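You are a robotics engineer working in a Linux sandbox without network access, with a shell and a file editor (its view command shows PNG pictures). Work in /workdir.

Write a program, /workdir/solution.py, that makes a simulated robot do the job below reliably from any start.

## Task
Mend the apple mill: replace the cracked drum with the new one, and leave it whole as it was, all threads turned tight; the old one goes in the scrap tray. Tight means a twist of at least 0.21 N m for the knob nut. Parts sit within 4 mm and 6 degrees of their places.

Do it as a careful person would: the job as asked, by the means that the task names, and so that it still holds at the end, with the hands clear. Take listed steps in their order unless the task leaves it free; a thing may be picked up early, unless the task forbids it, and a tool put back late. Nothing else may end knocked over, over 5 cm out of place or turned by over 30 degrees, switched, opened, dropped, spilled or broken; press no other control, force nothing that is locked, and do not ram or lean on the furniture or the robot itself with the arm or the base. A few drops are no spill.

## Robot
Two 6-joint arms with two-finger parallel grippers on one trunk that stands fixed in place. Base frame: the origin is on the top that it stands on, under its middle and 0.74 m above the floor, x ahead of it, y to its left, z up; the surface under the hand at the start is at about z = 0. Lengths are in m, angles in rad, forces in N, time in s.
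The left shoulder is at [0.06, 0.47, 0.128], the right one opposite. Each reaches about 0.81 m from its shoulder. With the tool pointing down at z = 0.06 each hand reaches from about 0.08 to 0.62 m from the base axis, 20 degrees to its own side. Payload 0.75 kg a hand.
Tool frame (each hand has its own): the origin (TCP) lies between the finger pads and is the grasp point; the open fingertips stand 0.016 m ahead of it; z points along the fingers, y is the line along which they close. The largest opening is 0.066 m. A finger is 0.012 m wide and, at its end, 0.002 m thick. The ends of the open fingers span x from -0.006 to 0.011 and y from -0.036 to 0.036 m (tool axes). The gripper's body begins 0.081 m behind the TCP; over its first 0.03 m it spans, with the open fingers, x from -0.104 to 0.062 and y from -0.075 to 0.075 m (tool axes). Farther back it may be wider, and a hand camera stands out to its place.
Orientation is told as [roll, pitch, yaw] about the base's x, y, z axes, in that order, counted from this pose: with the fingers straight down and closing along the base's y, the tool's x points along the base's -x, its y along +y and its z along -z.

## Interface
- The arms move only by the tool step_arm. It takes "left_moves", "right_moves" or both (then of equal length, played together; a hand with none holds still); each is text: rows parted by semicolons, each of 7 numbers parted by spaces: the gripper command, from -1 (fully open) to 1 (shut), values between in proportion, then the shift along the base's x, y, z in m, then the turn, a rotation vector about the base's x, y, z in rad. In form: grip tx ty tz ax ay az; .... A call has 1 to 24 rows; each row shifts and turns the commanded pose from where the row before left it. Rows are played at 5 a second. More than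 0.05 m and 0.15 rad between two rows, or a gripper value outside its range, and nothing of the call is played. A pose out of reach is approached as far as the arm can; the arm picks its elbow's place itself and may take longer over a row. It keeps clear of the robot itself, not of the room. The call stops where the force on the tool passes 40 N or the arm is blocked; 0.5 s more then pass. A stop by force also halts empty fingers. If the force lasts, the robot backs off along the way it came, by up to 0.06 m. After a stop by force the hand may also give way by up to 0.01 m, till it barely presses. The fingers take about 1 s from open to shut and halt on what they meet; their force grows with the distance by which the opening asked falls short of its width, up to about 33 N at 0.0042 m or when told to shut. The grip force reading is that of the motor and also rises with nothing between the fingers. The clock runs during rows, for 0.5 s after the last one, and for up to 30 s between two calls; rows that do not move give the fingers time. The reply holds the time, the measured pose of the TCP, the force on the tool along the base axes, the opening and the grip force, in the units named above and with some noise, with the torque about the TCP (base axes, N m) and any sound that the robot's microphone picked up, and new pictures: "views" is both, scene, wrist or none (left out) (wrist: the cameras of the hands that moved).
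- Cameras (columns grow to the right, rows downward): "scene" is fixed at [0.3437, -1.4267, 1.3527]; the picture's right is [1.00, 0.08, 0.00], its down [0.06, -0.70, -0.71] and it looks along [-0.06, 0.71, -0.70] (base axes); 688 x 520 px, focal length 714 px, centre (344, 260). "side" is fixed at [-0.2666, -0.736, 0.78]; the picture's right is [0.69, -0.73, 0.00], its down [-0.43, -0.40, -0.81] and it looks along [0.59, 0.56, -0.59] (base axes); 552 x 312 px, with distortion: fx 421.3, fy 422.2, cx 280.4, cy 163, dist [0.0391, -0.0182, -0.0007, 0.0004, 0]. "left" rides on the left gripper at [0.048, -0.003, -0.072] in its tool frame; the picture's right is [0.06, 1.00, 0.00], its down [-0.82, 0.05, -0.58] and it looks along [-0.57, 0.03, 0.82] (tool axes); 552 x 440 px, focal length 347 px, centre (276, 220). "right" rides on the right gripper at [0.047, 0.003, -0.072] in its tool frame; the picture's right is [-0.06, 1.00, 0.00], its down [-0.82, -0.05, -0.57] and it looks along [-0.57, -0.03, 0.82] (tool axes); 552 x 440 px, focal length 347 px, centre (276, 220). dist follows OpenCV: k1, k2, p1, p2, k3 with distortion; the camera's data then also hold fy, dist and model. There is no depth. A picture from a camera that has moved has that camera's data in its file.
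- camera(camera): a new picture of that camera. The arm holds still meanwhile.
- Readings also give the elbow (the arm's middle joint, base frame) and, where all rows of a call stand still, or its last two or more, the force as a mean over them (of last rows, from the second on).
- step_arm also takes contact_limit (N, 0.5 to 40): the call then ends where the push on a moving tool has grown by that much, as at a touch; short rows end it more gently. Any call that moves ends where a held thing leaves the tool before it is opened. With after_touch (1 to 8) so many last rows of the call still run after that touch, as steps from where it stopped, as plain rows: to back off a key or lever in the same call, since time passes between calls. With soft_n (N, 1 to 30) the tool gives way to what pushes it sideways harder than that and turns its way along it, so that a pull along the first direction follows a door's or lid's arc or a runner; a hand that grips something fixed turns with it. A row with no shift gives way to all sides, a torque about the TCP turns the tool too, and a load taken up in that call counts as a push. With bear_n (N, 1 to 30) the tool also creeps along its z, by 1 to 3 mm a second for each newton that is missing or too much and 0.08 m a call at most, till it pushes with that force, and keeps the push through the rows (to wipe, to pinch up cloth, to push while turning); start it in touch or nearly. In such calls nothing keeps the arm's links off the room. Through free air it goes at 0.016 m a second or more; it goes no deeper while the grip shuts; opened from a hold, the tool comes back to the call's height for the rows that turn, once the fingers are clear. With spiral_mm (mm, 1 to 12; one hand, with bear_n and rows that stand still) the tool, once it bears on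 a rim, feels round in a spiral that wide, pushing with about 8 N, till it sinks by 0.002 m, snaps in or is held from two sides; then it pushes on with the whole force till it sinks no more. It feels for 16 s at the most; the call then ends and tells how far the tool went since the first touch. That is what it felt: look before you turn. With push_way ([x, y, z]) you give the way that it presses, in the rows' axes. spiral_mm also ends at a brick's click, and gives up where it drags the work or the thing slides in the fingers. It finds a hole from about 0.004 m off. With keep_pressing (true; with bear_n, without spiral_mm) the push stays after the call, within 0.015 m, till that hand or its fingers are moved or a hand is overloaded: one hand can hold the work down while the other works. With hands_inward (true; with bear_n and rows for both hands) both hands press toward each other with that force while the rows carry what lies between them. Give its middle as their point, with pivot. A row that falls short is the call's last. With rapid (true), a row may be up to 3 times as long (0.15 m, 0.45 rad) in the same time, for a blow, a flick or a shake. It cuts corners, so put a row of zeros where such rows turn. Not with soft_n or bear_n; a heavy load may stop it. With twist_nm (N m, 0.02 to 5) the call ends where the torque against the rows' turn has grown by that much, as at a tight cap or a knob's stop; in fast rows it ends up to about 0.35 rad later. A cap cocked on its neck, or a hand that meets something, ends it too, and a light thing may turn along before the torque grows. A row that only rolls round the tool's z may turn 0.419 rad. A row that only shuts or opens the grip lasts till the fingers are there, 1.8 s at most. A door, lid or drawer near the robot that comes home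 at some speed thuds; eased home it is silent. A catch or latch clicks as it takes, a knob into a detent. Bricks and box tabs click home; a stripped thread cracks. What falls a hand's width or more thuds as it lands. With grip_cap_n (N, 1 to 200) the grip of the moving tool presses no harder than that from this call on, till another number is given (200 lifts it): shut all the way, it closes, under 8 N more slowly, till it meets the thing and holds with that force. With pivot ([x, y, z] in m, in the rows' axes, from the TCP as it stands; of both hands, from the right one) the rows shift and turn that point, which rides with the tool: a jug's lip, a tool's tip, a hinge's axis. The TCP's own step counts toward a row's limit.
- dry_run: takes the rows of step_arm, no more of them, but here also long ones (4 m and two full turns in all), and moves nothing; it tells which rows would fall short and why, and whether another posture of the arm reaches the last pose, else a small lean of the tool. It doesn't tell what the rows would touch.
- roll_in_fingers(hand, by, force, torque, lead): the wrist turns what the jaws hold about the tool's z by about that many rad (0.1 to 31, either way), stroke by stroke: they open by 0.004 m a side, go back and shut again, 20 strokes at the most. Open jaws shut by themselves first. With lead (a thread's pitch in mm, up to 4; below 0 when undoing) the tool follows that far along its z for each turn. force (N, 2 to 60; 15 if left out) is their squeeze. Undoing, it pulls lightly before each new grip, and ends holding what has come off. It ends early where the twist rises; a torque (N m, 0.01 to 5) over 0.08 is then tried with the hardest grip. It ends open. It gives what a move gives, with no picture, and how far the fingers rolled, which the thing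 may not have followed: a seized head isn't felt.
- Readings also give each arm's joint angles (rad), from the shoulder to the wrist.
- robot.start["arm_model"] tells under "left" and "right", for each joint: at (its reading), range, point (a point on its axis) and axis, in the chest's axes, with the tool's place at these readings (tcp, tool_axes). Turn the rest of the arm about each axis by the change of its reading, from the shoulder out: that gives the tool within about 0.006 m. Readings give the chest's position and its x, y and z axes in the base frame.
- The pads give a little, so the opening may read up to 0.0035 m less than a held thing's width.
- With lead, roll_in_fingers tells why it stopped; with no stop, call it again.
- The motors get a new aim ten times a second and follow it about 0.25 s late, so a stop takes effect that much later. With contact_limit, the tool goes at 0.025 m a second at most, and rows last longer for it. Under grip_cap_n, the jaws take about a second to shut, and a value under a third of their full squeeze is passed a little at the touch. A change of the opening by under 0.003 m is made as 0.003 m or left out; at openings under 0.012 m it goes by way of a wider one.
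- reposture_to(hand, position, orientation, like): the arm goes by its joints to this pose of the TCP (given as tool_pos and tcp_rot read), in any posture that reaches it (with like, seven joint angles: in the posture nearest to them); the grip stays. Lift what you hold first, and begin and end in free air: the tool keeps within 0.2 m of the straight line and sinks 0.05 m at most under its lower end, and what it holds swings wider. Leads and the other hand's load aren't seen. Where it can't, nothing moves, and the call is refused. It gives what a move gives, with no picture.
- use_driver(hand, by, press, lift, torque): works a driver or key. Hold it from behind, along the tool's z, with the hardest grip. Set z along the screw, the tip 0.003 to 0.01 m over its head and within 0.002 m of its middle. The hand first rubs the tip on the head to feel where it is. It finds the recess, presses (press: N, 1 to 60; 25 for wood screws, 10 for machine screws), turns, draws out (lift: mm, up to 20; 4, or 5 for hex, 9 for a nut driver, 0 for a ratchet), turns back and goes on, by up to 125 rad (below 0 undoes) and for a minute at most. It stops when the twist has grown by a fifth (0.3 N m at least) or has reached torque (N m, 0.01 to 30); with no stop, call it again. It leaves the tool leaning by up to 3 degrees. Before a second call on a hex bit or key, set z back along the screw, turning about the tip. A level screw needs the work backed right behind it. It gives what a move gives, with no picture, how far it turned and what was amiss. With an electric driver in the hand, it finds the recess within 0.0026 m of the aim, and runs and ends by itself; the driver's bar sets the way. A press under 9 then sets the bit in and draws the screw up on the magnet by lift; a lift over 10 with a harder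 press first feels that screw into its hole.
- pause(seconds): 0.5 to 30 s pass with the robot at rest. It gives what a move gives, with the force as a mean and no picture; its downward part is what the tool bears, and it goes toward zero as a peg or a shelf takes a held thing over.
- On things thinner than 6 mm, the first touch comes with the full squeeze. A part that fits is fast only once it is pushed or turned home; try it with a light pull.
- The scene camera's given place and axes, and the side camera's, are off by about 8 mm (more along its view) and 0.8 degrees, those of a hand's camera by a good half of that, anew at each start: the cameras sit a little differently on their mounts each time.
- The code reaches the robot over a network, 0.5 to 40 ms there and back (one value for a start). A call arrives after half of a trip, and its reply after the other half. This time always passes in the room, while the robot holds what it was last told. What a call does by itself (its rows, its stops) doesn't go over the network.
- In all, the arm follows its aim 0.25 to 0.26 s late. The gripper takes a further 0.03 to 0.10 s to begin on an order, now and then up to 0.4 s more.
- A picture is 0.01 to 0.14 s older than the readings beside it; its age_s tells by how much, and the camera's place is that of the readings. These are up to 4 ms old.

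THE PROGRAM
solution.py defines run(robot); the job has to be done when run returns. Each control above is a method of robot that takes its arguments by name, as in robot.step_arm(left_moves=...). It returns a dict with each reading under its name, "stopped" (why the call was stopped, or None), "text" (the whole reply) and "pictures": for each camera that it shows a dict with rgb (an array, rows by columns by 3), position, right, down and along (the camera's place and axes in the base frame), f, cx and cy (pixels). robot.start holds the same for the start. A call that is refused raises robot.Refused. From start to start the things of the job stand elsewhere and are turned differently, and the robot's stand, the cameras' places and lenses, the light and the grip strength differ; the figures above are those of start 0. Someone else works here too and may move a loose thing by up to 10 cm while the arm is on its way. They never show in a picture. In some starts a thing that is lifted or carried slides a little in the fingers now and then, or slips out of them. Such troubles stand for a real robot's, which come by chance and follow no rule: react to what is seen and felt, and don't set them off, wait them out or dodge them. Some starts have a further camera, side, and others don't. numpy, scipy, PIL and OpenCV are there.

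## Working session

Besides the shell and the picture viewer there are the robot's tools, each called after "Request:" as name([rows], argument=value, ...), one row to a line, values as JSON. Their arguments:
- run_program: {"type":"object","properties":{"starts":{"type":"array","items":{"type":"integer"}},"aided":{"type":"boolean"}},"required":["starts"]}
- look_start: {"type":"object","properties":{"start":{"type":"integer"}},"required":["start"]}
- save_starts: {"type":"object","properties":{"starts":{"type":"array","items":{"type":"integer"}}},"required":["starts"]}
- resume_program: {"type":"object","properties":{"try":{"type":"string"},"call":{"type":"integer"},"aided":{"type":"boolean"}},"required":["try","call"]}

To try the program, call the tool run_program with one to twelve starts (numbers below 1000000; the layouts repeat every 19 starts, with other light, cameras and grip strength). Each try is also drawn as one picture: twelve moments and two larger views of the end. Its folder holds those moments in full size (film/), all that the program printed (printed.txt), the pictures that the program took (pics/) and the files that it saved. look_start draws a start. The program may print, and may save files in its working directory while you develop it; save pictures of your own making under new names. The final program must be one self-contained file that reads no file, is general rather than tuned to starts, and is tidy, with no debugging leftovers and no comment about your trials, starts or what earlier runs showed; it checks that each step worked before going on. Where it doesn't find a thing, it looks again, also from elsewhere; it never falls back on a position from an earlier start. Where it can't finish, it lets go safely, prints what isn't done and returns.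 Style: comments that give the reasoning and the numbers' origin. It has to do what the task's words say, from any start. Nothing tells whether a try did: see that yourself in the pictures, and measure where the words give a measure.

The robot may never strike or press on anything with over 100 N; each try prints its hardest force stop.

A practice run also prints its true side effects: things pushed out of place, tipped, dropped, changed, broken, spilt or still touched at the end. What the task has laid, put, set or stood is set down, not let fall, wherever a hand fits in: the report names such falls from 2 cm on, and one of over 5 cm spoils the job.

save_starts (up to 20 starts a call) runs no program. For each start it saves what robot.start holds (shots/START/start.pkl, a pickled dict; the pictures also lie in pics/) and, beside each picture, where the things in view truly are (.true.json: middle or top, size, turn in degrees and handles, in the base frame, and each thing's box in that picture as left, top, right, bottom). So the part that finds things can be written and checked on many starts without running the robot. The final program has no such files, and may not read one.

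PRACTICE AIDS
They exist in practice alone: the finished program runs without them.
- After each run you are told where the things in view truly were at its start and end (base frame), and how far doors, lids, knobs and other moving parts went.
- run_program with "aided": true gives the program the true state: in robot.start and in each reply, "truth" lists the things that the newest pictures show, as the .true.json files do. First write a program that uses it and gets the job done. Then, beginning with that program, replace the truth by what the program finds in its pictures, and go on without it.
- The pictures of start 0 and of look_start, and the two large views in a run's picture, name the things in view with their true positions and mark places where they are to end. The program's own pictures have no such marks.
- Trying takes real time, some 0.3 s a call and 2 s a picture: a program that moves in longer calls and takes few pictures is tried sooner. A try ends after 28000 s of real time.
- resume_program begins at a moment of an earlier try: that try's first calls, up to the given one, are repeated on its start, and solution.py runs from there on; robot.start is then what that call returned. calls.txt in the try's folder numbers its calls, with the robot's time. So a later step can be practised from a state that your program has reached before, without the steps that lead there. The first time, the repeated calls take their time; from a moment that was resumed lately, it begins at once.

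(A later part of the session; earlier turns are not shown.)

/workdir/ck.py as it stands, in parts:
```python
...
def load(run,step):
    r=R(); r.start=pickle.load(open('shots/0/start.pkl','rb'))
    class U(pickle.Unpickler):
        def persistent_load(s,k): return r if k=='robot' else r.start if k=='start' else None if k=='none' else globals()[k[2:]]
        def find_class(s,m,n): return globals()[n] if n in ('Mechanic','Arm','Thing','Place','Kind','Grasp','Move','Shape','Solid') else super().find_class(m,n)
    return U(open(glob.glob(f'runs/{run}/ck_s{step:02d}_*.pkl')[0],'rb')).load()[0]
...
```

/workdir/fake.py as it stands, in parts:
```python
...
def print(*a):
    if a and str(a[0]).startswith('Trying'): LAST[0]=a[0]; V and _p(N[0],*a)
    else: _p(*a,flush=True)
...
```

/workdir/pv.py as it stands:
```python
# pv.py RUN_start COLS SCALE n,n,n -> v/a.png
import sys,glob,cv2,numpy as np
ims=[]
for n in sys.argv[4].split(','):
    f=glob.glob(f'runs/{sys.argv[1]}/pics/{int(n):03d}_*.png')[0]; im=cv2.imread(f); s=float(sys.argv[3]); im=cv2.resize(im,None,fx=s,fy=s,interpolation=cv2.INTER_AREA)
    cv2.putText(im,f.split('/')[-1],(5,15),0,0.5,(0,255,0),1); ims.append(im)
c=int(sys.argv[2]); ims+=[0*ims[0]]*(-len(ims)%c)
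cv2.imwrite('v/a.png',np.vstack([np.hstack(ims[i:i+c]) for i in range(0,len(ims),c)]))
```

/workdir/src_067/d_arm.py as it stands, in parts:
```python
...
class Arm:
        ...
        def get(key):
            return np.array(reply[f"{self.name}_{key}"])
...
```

View /workdir/v/rings.png

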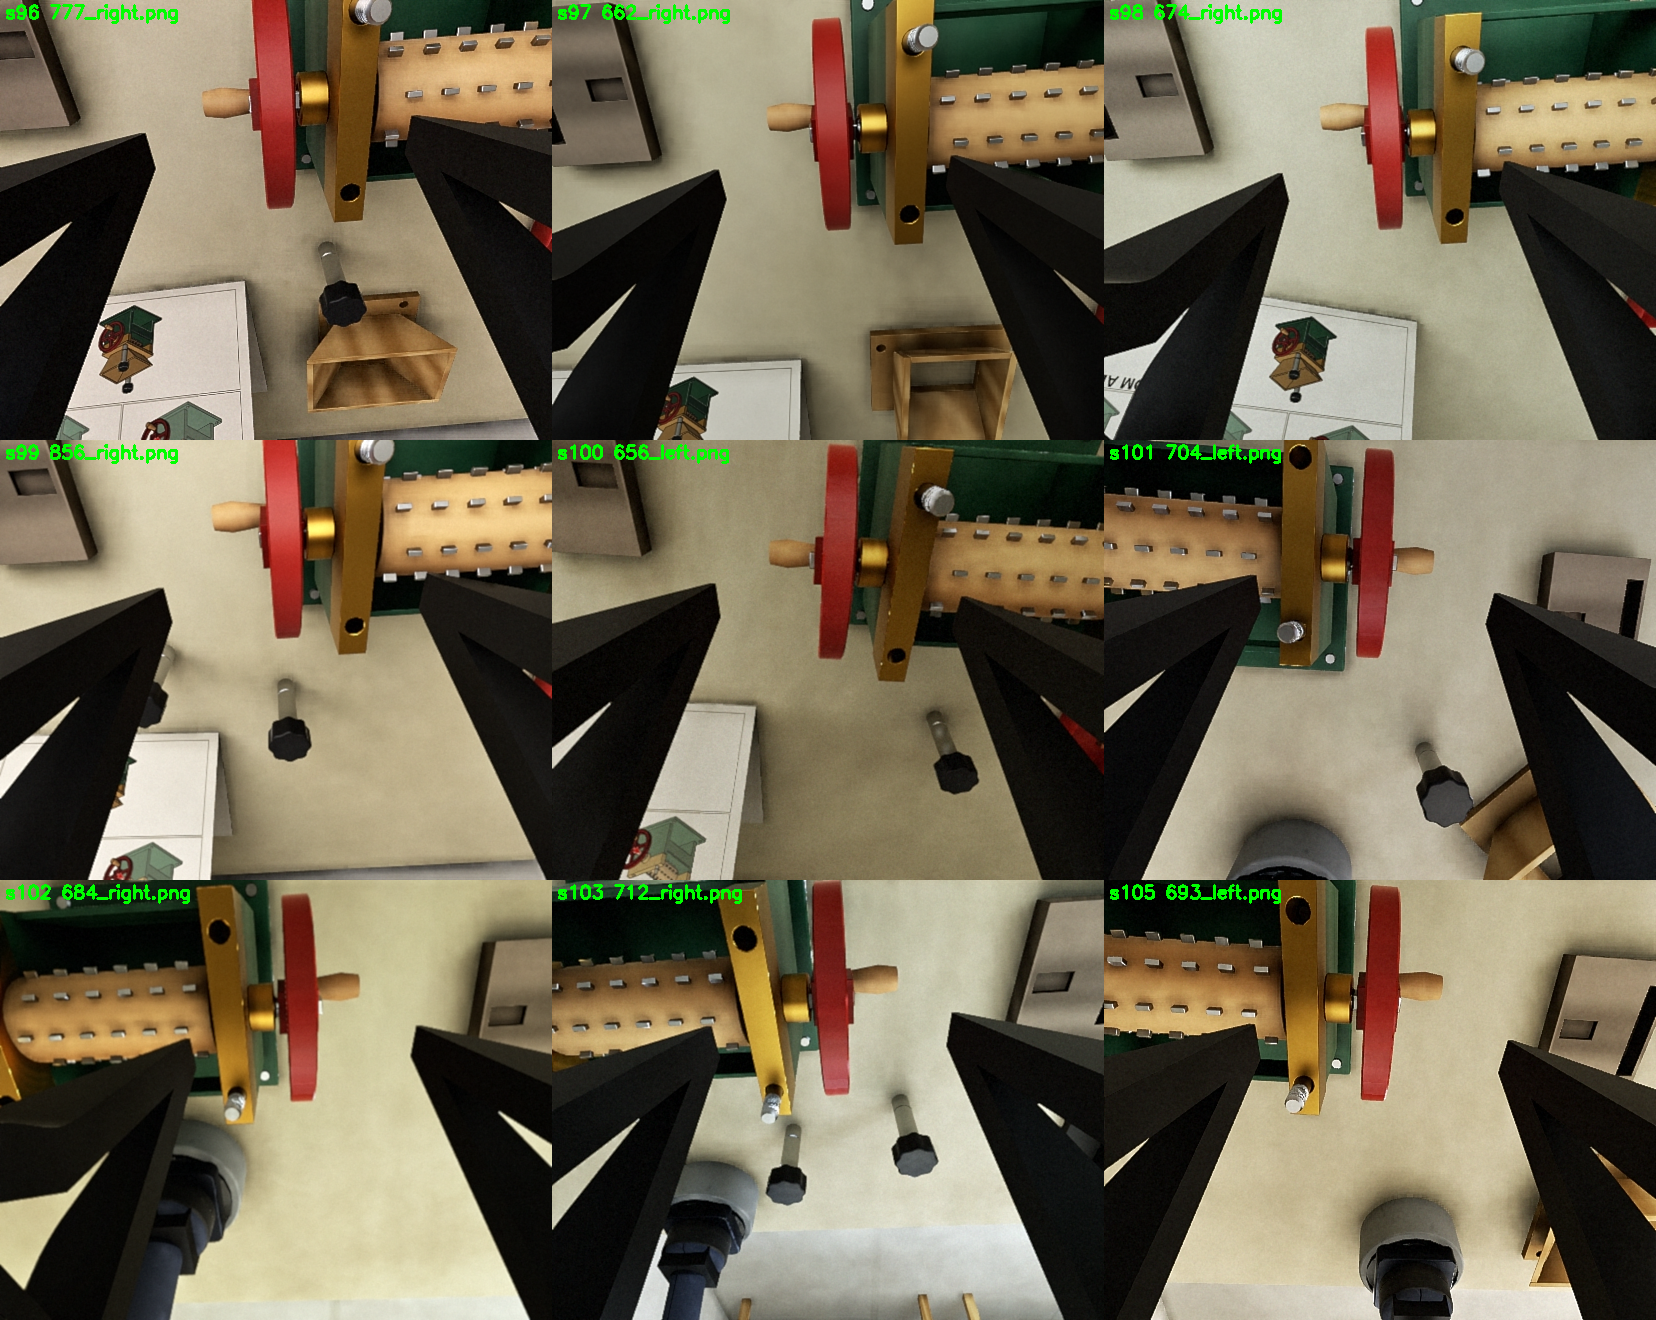

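View /workdir/runs/067_start99/film.png

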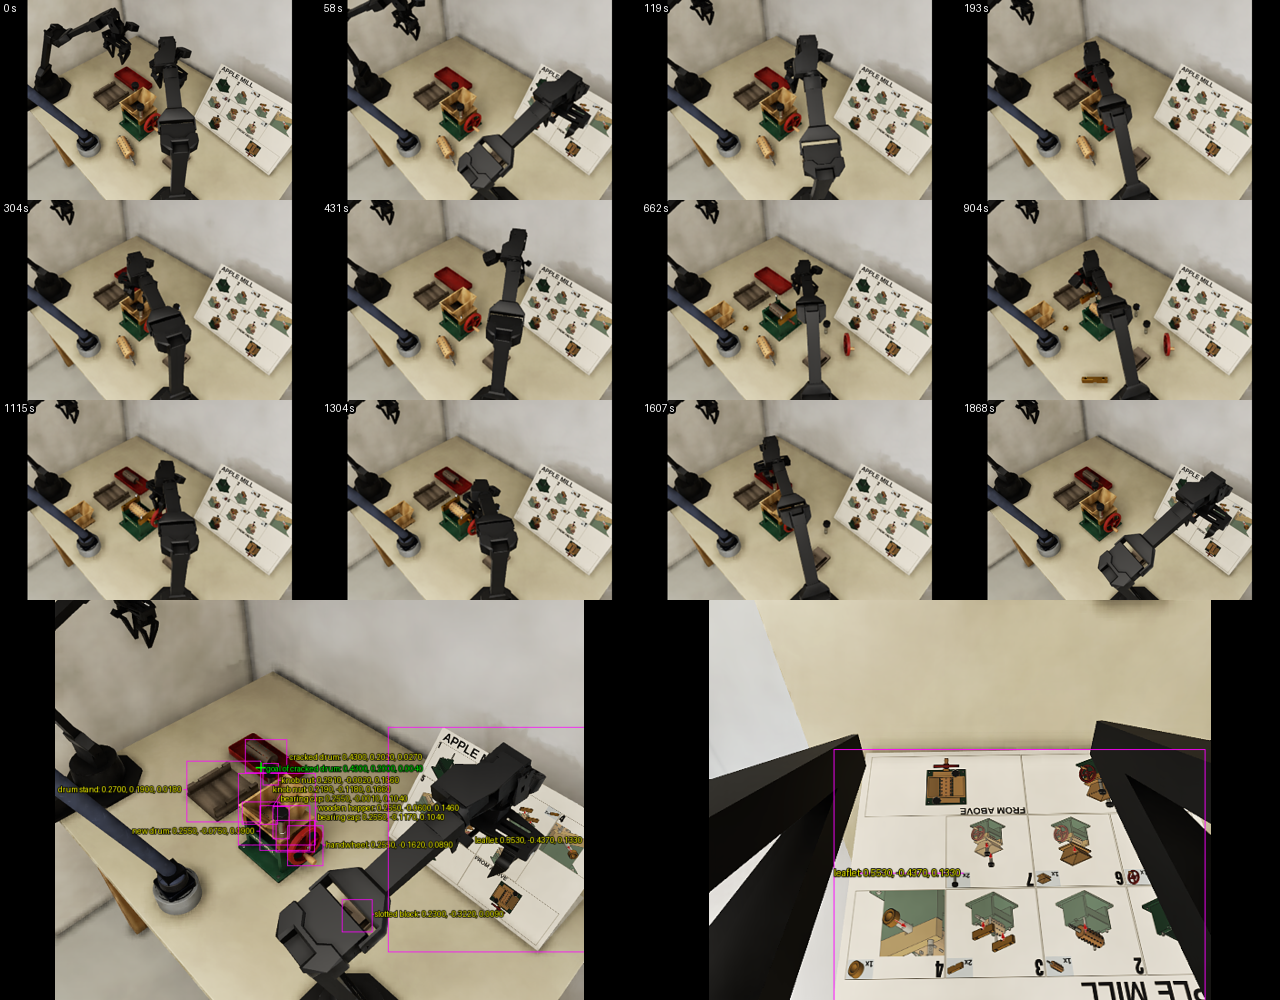

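```bash
cd /workdir && python3 - <<'E'
import glob,json,numpy as np
for s,lo,hi in ((104,520,800),(99,380,720)):
    print('==',s)
    t={int(l.split()[0]):l.split()[1] for l in open(f'runs/067_start{s}/calls.txt') if l[0].isdigit()}
    for f in sorted(glob.glob(f'runs/067_start{s}/pics/*.json'),key=lambda f:int(f.split('/')[-1].split('_')[0])):
        n=int(f.split('/')[-1].split('_')[0])
        if lo<=n<=hi:
            c=json.load(open(f)); print(n,t.get(n),np.round(np.array(c['position'])*1000).astype(int).tolist(),end=' | ')
    print()
E
python3 - <<'E'
import cv2,numpy as np,glob
fs=sorted(glob.glob('/workdir/runs/067_start99/film/*.png'))
ims=[cv2.imread(fs[i]) for i in (0,6,7,8)]
cv2.imwrite('/workdir/v/s99.png',np.vstack([np.hstack(ims[:2]),np.hstack(ims[2:])]))
E
```

```text
== 104
520 963.6 [243, -1, 248] | 522 966.4 [243, -1, 240] | 524 969.6 [243, -1, 231] | 527 973.5 [242, -2, 230] | 530 979.4 [243, -1, 230] | 533 983.3 [243, 0, 230] | 536 989.2 [243, -2, 224] | 538 991.8 [243, -1, 216] | 540 994.8 [243, -1, 211] | 543 1002.0 [244, 0, 206] | 545 1005.2 [244, 0, 195] | 550 1011.6 [244, -1, 247] | 554 1017.5 [101, -58, 152] | 557 1021.8 [102, -57, 119] | 568 1041.3 [177, -114, 270] | 573 1049.3 [178, -115, 247] | 575 1052.6 [176, -115, 246] | 577 1055.5 [176, -114, 239] | 579 1058.3 [176, -115, 227] | 581 1061.8 [176, -114, 218] | 583 1065.0 [176, -114, 209] | 585 1068.1 [176, -114, 200] | 588 1072.6 [176, -114, 193] | 593 1079.3 [174, -115, 245] | 597 1090.6 [376, -293, 123] | 600 1094.7 [378, -282, 89] | 613 1127.8 [241, -268, 154] | 621 1140.5 [240, -247, 152] | 626 1147.4 [243, -246, 152] | 632 1157.0 [243, -248, 150] | 634 1160.2 [243, -236, 152] | 636 1167.3 [242, -228, 152] | 638 1174.4 [241, -220, 152] | 640 1180.7 [242, -207, 152] | 645 1189.8 [239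, -224, 200] | 649 1195.3 [416, -20, 231] | 652 1206.2 [418, -10, 190] | 666 1231.3 [303, -208, 212] | 673 1243.5 [300, -189, 211] | 677 1248.9 [301, -190, 212] | 679 1252.8 [303, -179, 211] | 681 1256.2 [300, -170, 213] | 683 1259.6 [304, -163, 211] | 689 1268.8 [299, -161, 263] | 698 1283.1 [74, 237, 182] | 701 1286.7 [81, 235, 150] | 710 1310.2 [287, -16, 293] | 714 1317.6 [289, -16, 273] | 716 1320.9 [290, -16, 268] | 719 1325.0 [290, -16, 274] | 721 1328.1 [290, -16, 263] | 723 1330.9 [289, -16, 261] | 726 1341.7 [289, -17, 262] | 729 1345.4 [288, -18, 262] | 732 1350.0 [290, -18, 260] | 734 1352.7 [287, -18, 260] | 737 1357.0 [288, -17, 255] | 739 1360.0 [288, -17, 254] | 742 1364.6 [288, -17, 254] | 745 1368.9 [287, -18, 254] | 748 1373.6 [288, -18, 254] | 751 1378.9 [285, -19, 254] | 755 1385.5 [286, -19, 254] | 760 1396.8 [270, -20, 306] | 770 1419.1 [125, -108, 196] | 773 1425.7 [127, -108, 162] | 784 1450.5 [330, -36, 307] | 789 1455.5 [331, 20, 297] | 797 1469.6 [330, 20, 291] | 
== 99
383 708.5 [371, -58, 219] | 387 718.0 [370, -58, 125] | 397 738.8 [371, -57, 153] | 401 745.1 [179, -115, 239] | 404 749.6 [178, -113, 207] | 416 774.4 [-15, -214, 216] | 420 778.9 [-12, -212, 121] | 429 802.0 [-13, -210, 148] | 436 817.3 [284, 281, 304] | 441 825.0 [229, 11, 204] | 444 834.0 [229, 2, 170] | 458 857.8 [422, 276, 141] | 468 877.6 [428, 294, 142] | 475 897.1 [-33, -122, 266] | 479 903.9 [66, -166, 152] | 483 908.5 [71, -168, 118] | 493 924.6 [233, -112, 219] | 502 944.6 [222, -109, 218] | 507 951.5 [140, -56, 292] | 511 956.7 [373, -56, 154] | 514 966.6 [372, -57, 118] | 523 980.8 [331, -10, 264] | 531 993.4 [330, -9, 240] | 533 996.4 [330, -10, 229] | 535 998.5 [329, -11, 222] | 537 1005.6 [330, -11, 212] | 539 1009.1 [331, -11, 200] | 541 1011.3 [332, -10, 190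] | 543 1013.6 [332, -10, 185] | 548 1021.0 [332, -11, 235] | 553 1035.0 [-14, -210, 150] | 557 1040.7 [-12, -211, 116] | 564 1051.4 [178, -116, 264] | 567 1055.8 [178, -115, 241] | 569 1059.1 [178, -115, 234] | 571 1061.8 [176, -115, 223] | 573 1064.8 [177, -115, 215] | 575 1068.1 [176, -115, 204] | 577 1071.2 [176, -115, 196] | 579 1074.8 [177, -115, 188] | 584 1081.9 [176, -113, 241] | 590 1094.7 [109, -60, 120] | 593 1097.5 [108, -47, 88] | 605 1121.4 [254, -268, 151] | 612 1131.7 [257, -245, 151] | 619 1141.6 [256, -245, 150] | 625 1151.1 [256, -246, 150] | 627 1153.9 [257, -236, 150] | 629 1156.6 [258, -228, 150] | 631 1163.4 [256, -218, 150] | 633 1167.8 [256, -210, 149] | 635 1170.7 [257, -207, 150] | 640 1196.4 [264, -224, 197] | 644 1207.1 [327, -405, 222] | 647 1212.1 [330, -403, 191] | 656 1239.1 [221, -190, 222] | 659 1244.7 [212, -172, 215] | 665 1253.5 [210, -172, 215] | 671 1262.8 [212, -172, 216] | 673 1266.2 [212, -165, 216] | 680 1278.2 [215, -172, 218] | 686 1287.5 [70, -56, 377] | 692 1297.5 [305, -93, 418] | 701 1312.0 [89, -61, 254] | 710 1326.1 [217, -194, 218] | 715 1333.5 [210, -172, 215] | 717 1336.4 [210, -165, 216] | 
```

View /workdir/v/s99.png

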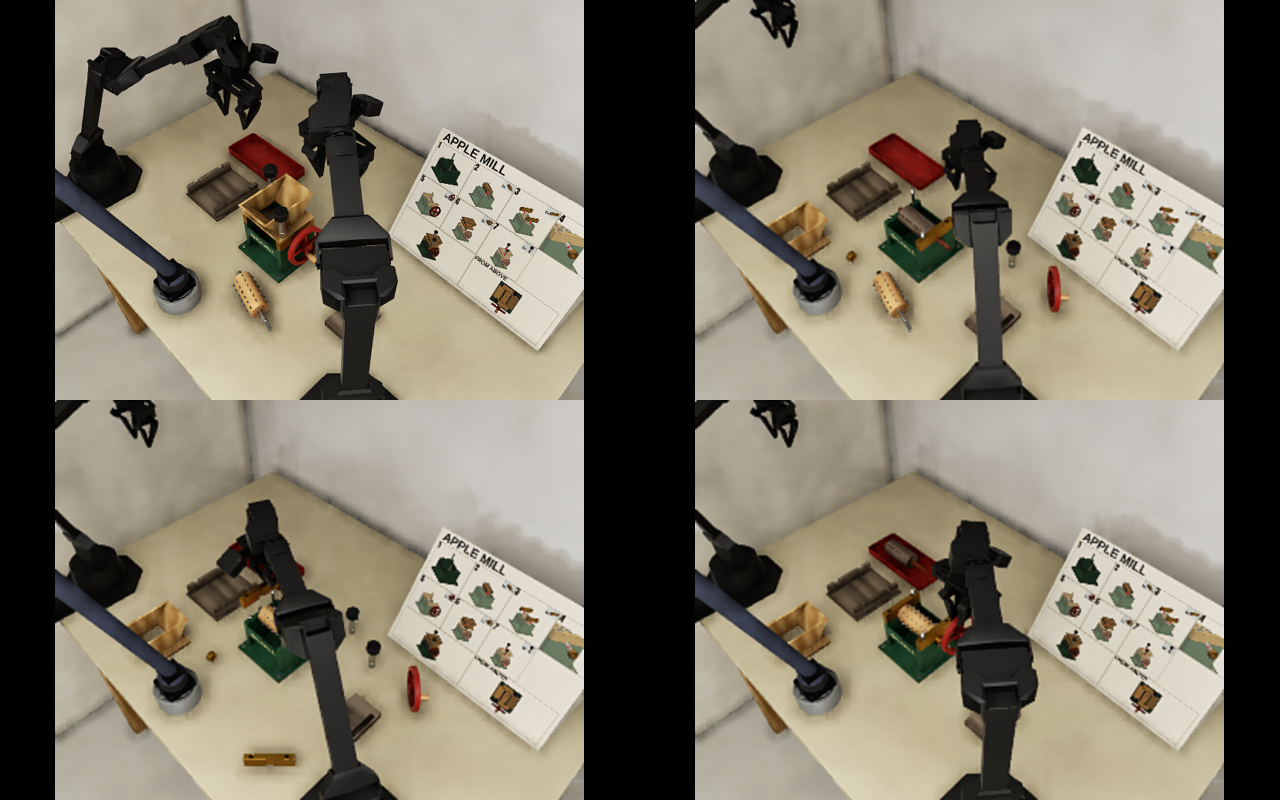

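View /workdir/runs/067_start96/film.png

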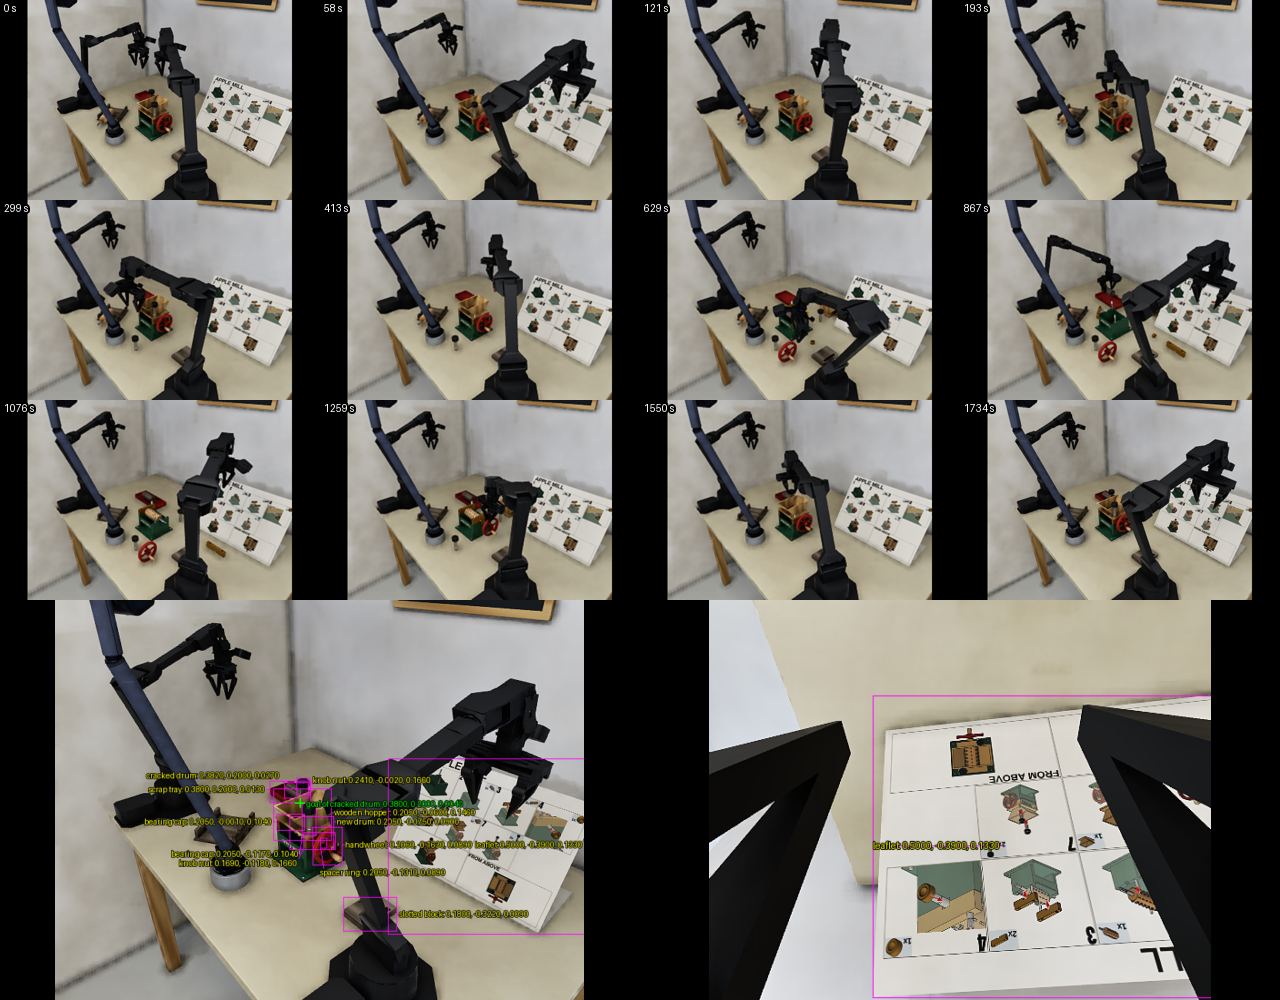

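```bash
cd /workdir && python3 - <<'E'
import glob,json,numpy as np
for s,lo,hi in ((99,0,380),(99,636,880)):
    print('==',s)
    t={int(l.split()[0]):l.split()[1] for l in open(f'runs/067_start{s}/calls.txt') if l[0].isdigit()}
    for f in sorted(glob.glob(f'runs/067_start{s}/pics/*.json'),key=lambda f:int(f.split('/')[-1].split('_')[0])):
        n=int(f.split('/')[-1].split('_')[0])
        if lo<=n<=hi:
            c=json.load(open(f)); print(f.split('/')[-1][:-5],t.get(n),np.round(np.array(c['position'])*1000).astype(int).tolist(),end=' | ')
    print()
E
python3 pv.py 067_start99 4 0.7 468,475,479,483,493,502,507,511 && cp v/a.png v/a99.png
python3 pv.py 067_start99 4 0.7 640,656,659,665,671,673,680,686,692,701,710,717 && cp v/a.png v/b99.png
python3 pv.py 067_start104 2 1 645,689 && cp v/a.png v/a104.png
```

```text
== 99
000_left None [230, 78, 387] | 000_scene None [-211, -683, 975] | 000_side None [586, -782, 865] | 000_right None [240, -203, 388] | 013_left 41.6 [265, 108, 409] | 018_left 50.9 [110, 75, 410] | 023_left 62.7 [364, 109, 405] | 028_left 72.3 [215, 259, 409] | 033_left 81.8 [156, 258, 457] | 039_left 91.0 [259, 305, 428] | 049_right 114.8 [267, -228, 423] | 054_right 125.6 [115, -195, 410] | 058_right 129.5 [380, -214, 406] | 062_right 156.5 [223, -254, 409] | 067_right 164.1 [163, -260, 457] | 073_right 172.9 [267, -303, 428] | 078_right 180.3 [265, -52, 320] | 081_right 186.1 [269, -46, 286] | 161_right 316.1 [389, -198, 261] | 165_right 323.2 [378, -183, 172] | 175_right 340.4 [377, -183, 198] | 179_right 347.1 [170, -133, 321] | 183_right 353.8 [171, -132, 288] | 247_right 475.3 [412, -282, 261] | 251_right 481.0 [403, -291, 166] | 260_right 493.4 [404, -290, 191] | 270_left 520.1 [264, -13, 296] | 273_left 523.9 [272, -15, 264] | 283_left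 543.2 [76, 226, 250] | 287_left 549.0 [76, 225, 153] | 296_left 564.6 [61, 224, 178] | 305_right 576.5 [193, -148, 260] | 308_right 584.0 [192, -147, 225] | 317_right 599.1 [307, -431, 286] | 321_right 603.2 [303, -433, 190] | 323_right 606.3 [304, -434, 174] | 332_right 621.8 [306, -430, 221] | 337_right 632.3 [248, -225, 199] | 340_right 644.3 [248, -212, 167] | 351_right 657.5 [107, -46, 194] | 356_right 666.5 [108, -45, 100] | 365_right 679.9 [108, -63, 121] | 369_right 687.4 [330, -9, 239] | 372_right 695.3 [331, -9, 206] | 
== 99
640_right 1196.4 [264, -224, 197] | 644_right 1207.1 [327, -405, 222] | 647_right 1212.1 [330, -403, 191] | 656_right 1239.1 [221, -190, 222] | 659_right 1244.7 [212, -172, 215] | 665_right 1253.5 [210, -172, 215] | 671_right 1262.8 [212, -172, 216] | 673_right 1266.2 [212, -165, 216] | 680_right 1278.2 [215, -172, 218] | 686_right 1287.5 [70, -56, 377] | 692_right 1297.5 [305, -93, 418] | 701_left 1312.0 [89, -61, 254] | 710_right 1326.1 [217, -194, 218] | 715_right 1333.5 [210, -172, 215] | 717_right 1336.4 [210, -165, 216] | 724_right 1348.3 [213, -172, 216] | 726_right 1351.4 [213, -164, 217] | 728_right 1354.9 [212, -176, 216] | 733_right 1361.5 [218, -176, 215] | 735_right 1366.2 [220, -169, 214] | 742_right 1378.2 [210, -178, 215] | 748_right 1387.6 [206, -174, 211] | 755_right 1397.9 [210, -175, 214] | 757_right 1401.4 [212, -169, 216] | 762_right 1411.2 [209, -177, 216] | 768_right 1421.7 [209, -176, 215] | 774_right 1431.5 [209, -175, 214] | 776_right 1433.6 [210, -170, 214] | 782_right 1444.2 [209, -177, 214] | 788_right 1452.5 [207, -174, 212] | 792_right 1459.4 [205, -172, 214] | 794_right 1462.6 [207, -166, 214] | 801_right 1479.7 [204, -171, 215] | 806_right 1492.5 [202, -171, 214] | 808_right 1495.0 [205, -167, 215] | 811_right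 1499.4 [200, -173, 214] | 813_right 1502.2 [200, -172, 212] | 815_right 1505.0 [202, -167, 211] | 819_right 1520.8 [201, -171, 215] | 821_right 1522.3 [201, -166, 215] | 823_right 1526.4 [203, -173, 214] | 825_right 1529.5 [207, -166, 216] | 828_right 1533.7 [202, -175, 214] | 832_right 1539.8 [199, -173, 212] | 834_right 1542.4 [201, -167, 212] | 836_right 1544.6 [194, -172, 212] | 840_right 1550.8 [197, -174, 212] | 843_right 1556.4 [198, -168, 211] | 845_right 1559.3 [200, -173, 215] | 847_right 1562.0 [198, -164, 214] | 849_right 1565.9 [200, -154, 215] | 851_right 1570.9 [205, -148, 218] | 856_right 1586.7 [207, -148, 272] | 864_left 1596.4 [64, 224, 179] | 867_left 1607.1 [73, 223, 145] | 878_left 1623.9 [279, -15, 298] | 
```

View /workdir/v/a99.png

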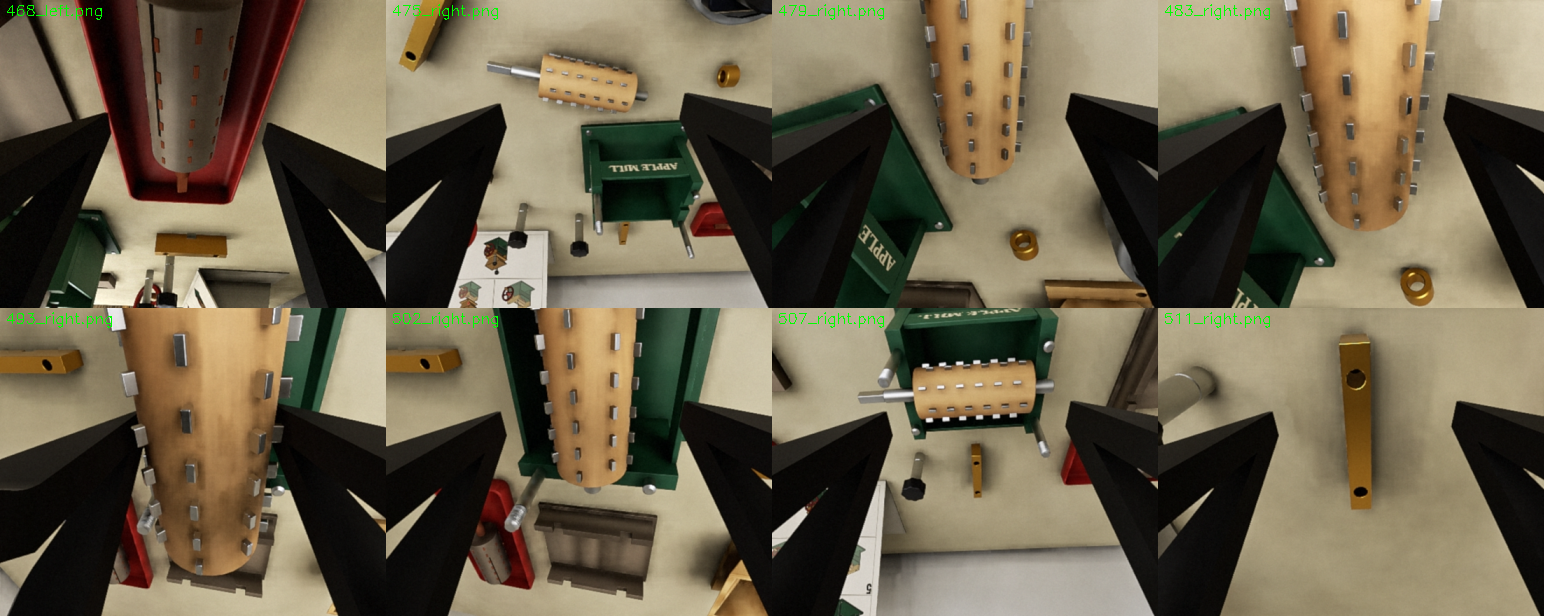

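View /workdir/v/b99.png

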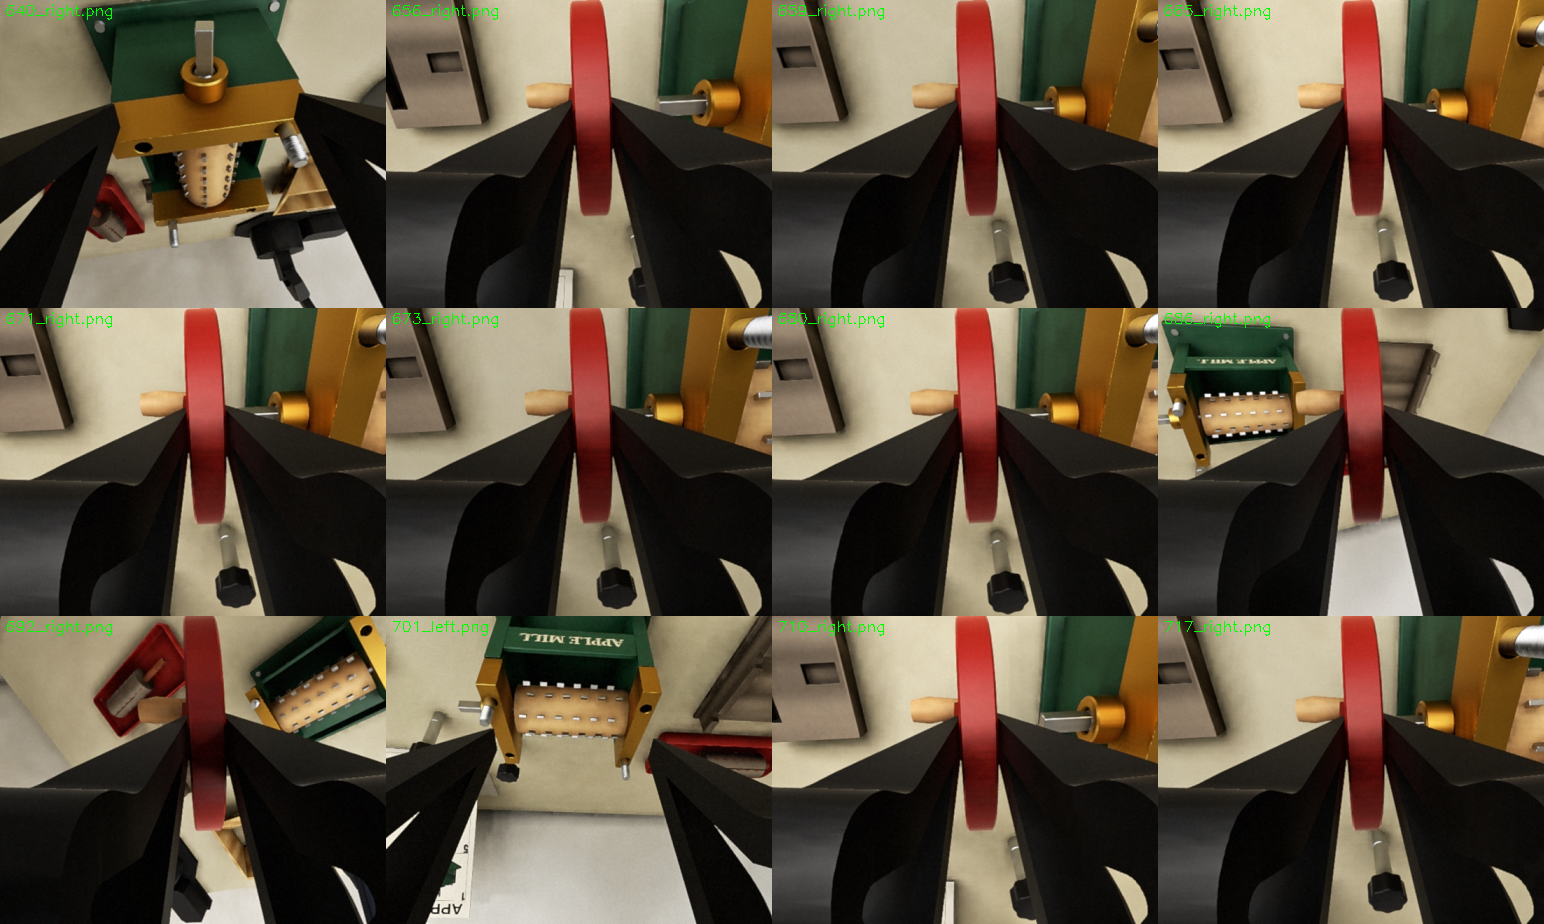

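View /workdir/v/a104.png

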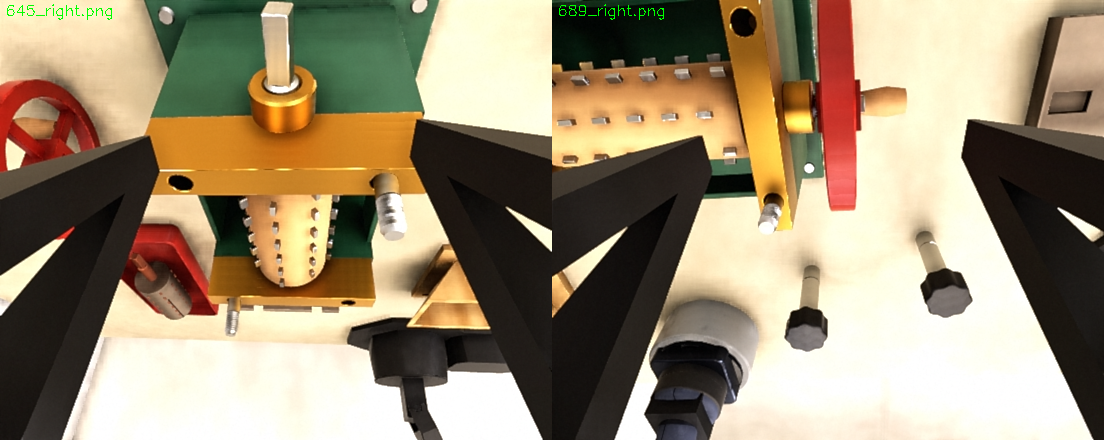

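```bash
cd /workdir && grep -n "^def \|^class \|^    def " solution.py | sed -n 1,250p; ls src
```

```text
38:def turn(vector):
42:def turn_of(matrix):
46:def pose(place=(0, 0, 0), rotation=None):
54:def turned(axis, degrees):
58:def inv(t):
62:def apply(t, points):
66:def shifted(t, shift):
70:def nudged(t, change):
74:def pivoted(t, pivot, vector):
78:def change_to(new, old):
82:def unit(v):
86:def swing(a, b):
91:def cross_matrix(v):
95:def lever(arm):
102:def spread(mm, degrees):
107:def carried(cov, where, about=None):
116:def apart(a, b):
122:def wrapped(angle, period=2 * np.pi):
126:def yaw_of(t):
130:def flattened(t):
137:class Solid:
140:    def __init__(self, first, second, stuff=None, holes=()):
155:    def moved(self, where):
158:    def outside(self, points):
165:    def surface(self, gap, scale=0.998):
181:def slab(x, y, z):
185:def both_ways(span):
189:def box(x, y, z, stuff=None, holes=()):
195:def rod(axis, span, radius, stuff=None, holes=(), at=(0, 0, 0), facets=24):
203:class Shape:
206:    def __init__(self, *solids, creases=True):
225:    def skin(self):
233:    def cast(self, origin, rays):
280:def likenesses(colour):
298:class View:
301:    def __init__(self, picture, tint=(0, 0, 0)):
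321:    def table_tint(self, base=SAME):
329:    def doubt_at(self, where):
334:    def project(self, points):
338:    def rays(self, pixels):
342:    def shows(self, pixels, margin=4):
348:    def edge_distance(self):
356:    def parts(self, pixels, side, stuff):
365:    def cast(self, pixels, bodies):
374:class Outline:
377:    def __init__(self, view, shape, where, others=(), gap=5.0):
403:    def motion(self, view, where):
413:def sample(image, pixels):
418:def edges_across(view, outline, reach):
435:class Sighting:
445:    def merit(self):
449:    def alone(self):
455:def rough_poses(view, shape, where, cov, others, number):
469:    def score(draws, blur):
497:def refine(view, shape, where, prior, cov, others):
522:def locate(view, shape, where, cov, others=(), tries=3):
527:    def merit(seen):
535:def unexplained(view, bodies):
547:def colour_chart(views, masks, stuff, points):
558:def best_apart(scored, number, distance, angle):
567:def likely_poses(views, shape, rests, middle, radius, bodies, number):
577:    def layer(stuff, height):
600:def tumbled_poses(views, shape, middle, radius, bodies, number):
609:    def cells(at):
619:    def score(draws):
634:def is_buried(shape, where, bodies):
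650:def frame_shape():
666:def drum_shape(body, metal, tooth_top):
675:def hopper_shape():
683:def wheel_shape():
693:def nut_shape():
701:def stand_shape():
730:def fingers(opening, back=-24.0):
740:def hand_solids(opening):
751:def above(place, heading=0):
756:def turns(axis, step, end=360, start=0):
761:class Grasp:
768:def grasps(tools, leans, pinch, *details):
776:class Kind:
787:    def grasps(self):
793:    def rests(self):
797:    def tilt(self, where, down):
805:    def levelled(self, where):
882:class Trouble(Exception):
886:class Stopped(Trouble):
890:def slopes(function, x, step=1e-5):
896:def finger_shadow(view, tool, opening):
909:class Arm:
913:    def __init__(self, robot, name):
925:    def begin(self, base):
932:    def forward(self, q):
940:    def links(self, q):
949:    def inverse(self, tool):
962:    def base(self):
966:    def mount(self):
970:    def tool(self):
973:    def tool_at(self, q):
976:    def joints_for(self, tool):
980:    def allowed(q):
983:    def effort(self, tool):
995:    def within_reach(self, tool):
1009:    def camera_for(self, q, errors):
1012:    def place_camera(self, view):
1019:    def look(self):
1027:    def seat_camera(self):
1041:    def learn(self, view, seen):
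1056:    def fit(self):
1072:    def read(self, reply):
1084:    def call(self, method, **arguments):
1092:    def anchor(self):
1100:    def play(self, aims, **options):
1118:    def has_dropped(self):
1121:    def friction(self, q):
1130:    def follow(self, path, speed, free=True, **options):
1157:    def line(self, goal, start=None):
1166:    def slide(self, goal, speed=6.0, free=True):
1169:    def settle(self, goal, way, within, point=(0, 0, 16), tries=5):
1181:    def open_to(self, opening, **options):
1197:class Thing:
1214:    def where(self):
1217:    def place_at(self, where):
1222:class Place:
1235:    def slid(self):
1242:    def depth(self):
1246:    def origin(self):
1250:    def inward(self):
1254:    def seat(self):
1257:    def holds(self, where):
1263:    def ends(self, tool):
1267:    def effort(self, arm, tool):
1275:class Move:
1283:class Blocked(Trouble):
1286:    def __init__(self, thing, by=None):
1291:def joined(things):
1296:def looking(target, distance, heading, slant, aside=0):
1303:def hand_corners(opening):
1307:def lowest_point(arm, tool):
1313:class Bench:
1316:    def __init__(self, robot):
1347:    def bodies(self, but=()):
1351:    def in_mill(self, thing):
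1356:    def obstacles(self, but=()):
1360:    def clearance(points, arm, tool, opening, load=None):
1376:    def shun(self, thing, where):
1379:    def free_table(self, thing, rest):
1407:    def choose(self, thing, place, points, onward=(), gap=0.5):
1454:    def plan(self, thing, place):
1479:    def raking(self, thing):
1504:    def route(self, arm, goal):
1543:    def travel(self, arm, goal):
1550:    def go(self, arm, goal):
1564:    def aside(self, arm):
1568:    def rest(self, arm):
1585:class Lost(Trouble):
1588:    def __init__(self, thing):
1593:class Watcher(Bench):
1596:    def sight_mill(self, arm, view, doubted=None):
1606:    def is_home(self, thing):
1617:    def expected(self, view, thing):
1639:    def follow(self, view, thing, doubting=False):
1664:    def watch(self, arm, thing):
1676:    def watch_table(self, arm, spot):
1690:    def vantages(self, thing, guess, nearest):
1720:    def sees(self, arm, thing):
1730:    def inspect(self, thing):
1739:    def best_fit(shape, guesses, views, others, fallen=False):
1756:    def find(self, thing, views, middle, radius, below=()):
1772:    def search(self, thing):
1800:    def make_sure(self, thing):
1810:    def near_hands(self):
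1818:    def find_mill(self):
1837:    def glance(self, arm, target, distance, heading, slant):
1844:    def calibrate(self, arm):
1859:    def sweep(self, arm, turn_by):
1864:    def survey(self):
1911:class Mechanic(Watcher):
1916:    def pick(self, thing, move):
1937:    def close_on(arm, thing, force=200):
1945:    def hold(arm, thing, gripped):
1948:    def withdraw(self, arm):
1970:    def rake(self, thing):
1983:    def put(self, thing, move):
2009:    def line_up(self, arm, place, goal, back, aside):
2026:    def set_down(self, arm, place, goal):
2046:    def insert(self, arm, place, goal):
2079:    def let_go(arm):
2087:    def back_off(arm):
2091:    def check(self, arm, thing, place):
2106:    def roll(arm, angle, lead=0.0, step=0.39, **options):
2112:    def grip_nut(self, arm, nut, rise, roll, force=200):
2125:    def comes_off(arm):
2140:    def unscrew(self, arm, nut):
2154:    def start_thread(self, arm, place, goal):
2171:    def screw(self, arm, nut):
2187:    def tighten(self, arm, nut, rise):
2199:    def has_arrived(self, thing, place):
2212:    def clear_hands(self):
2225:    def unblock(self, thing, by, waiting):
2233:    def bring(self, thing, place, waiting=()):
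2266:    def steps(self):
2274:    def stand_clear(self):
2292:def run(robot):
a_geom.py
b_see.py
c_parts.py
d_arm.py
e_bench.py
f_watch.py
g_work.py
```

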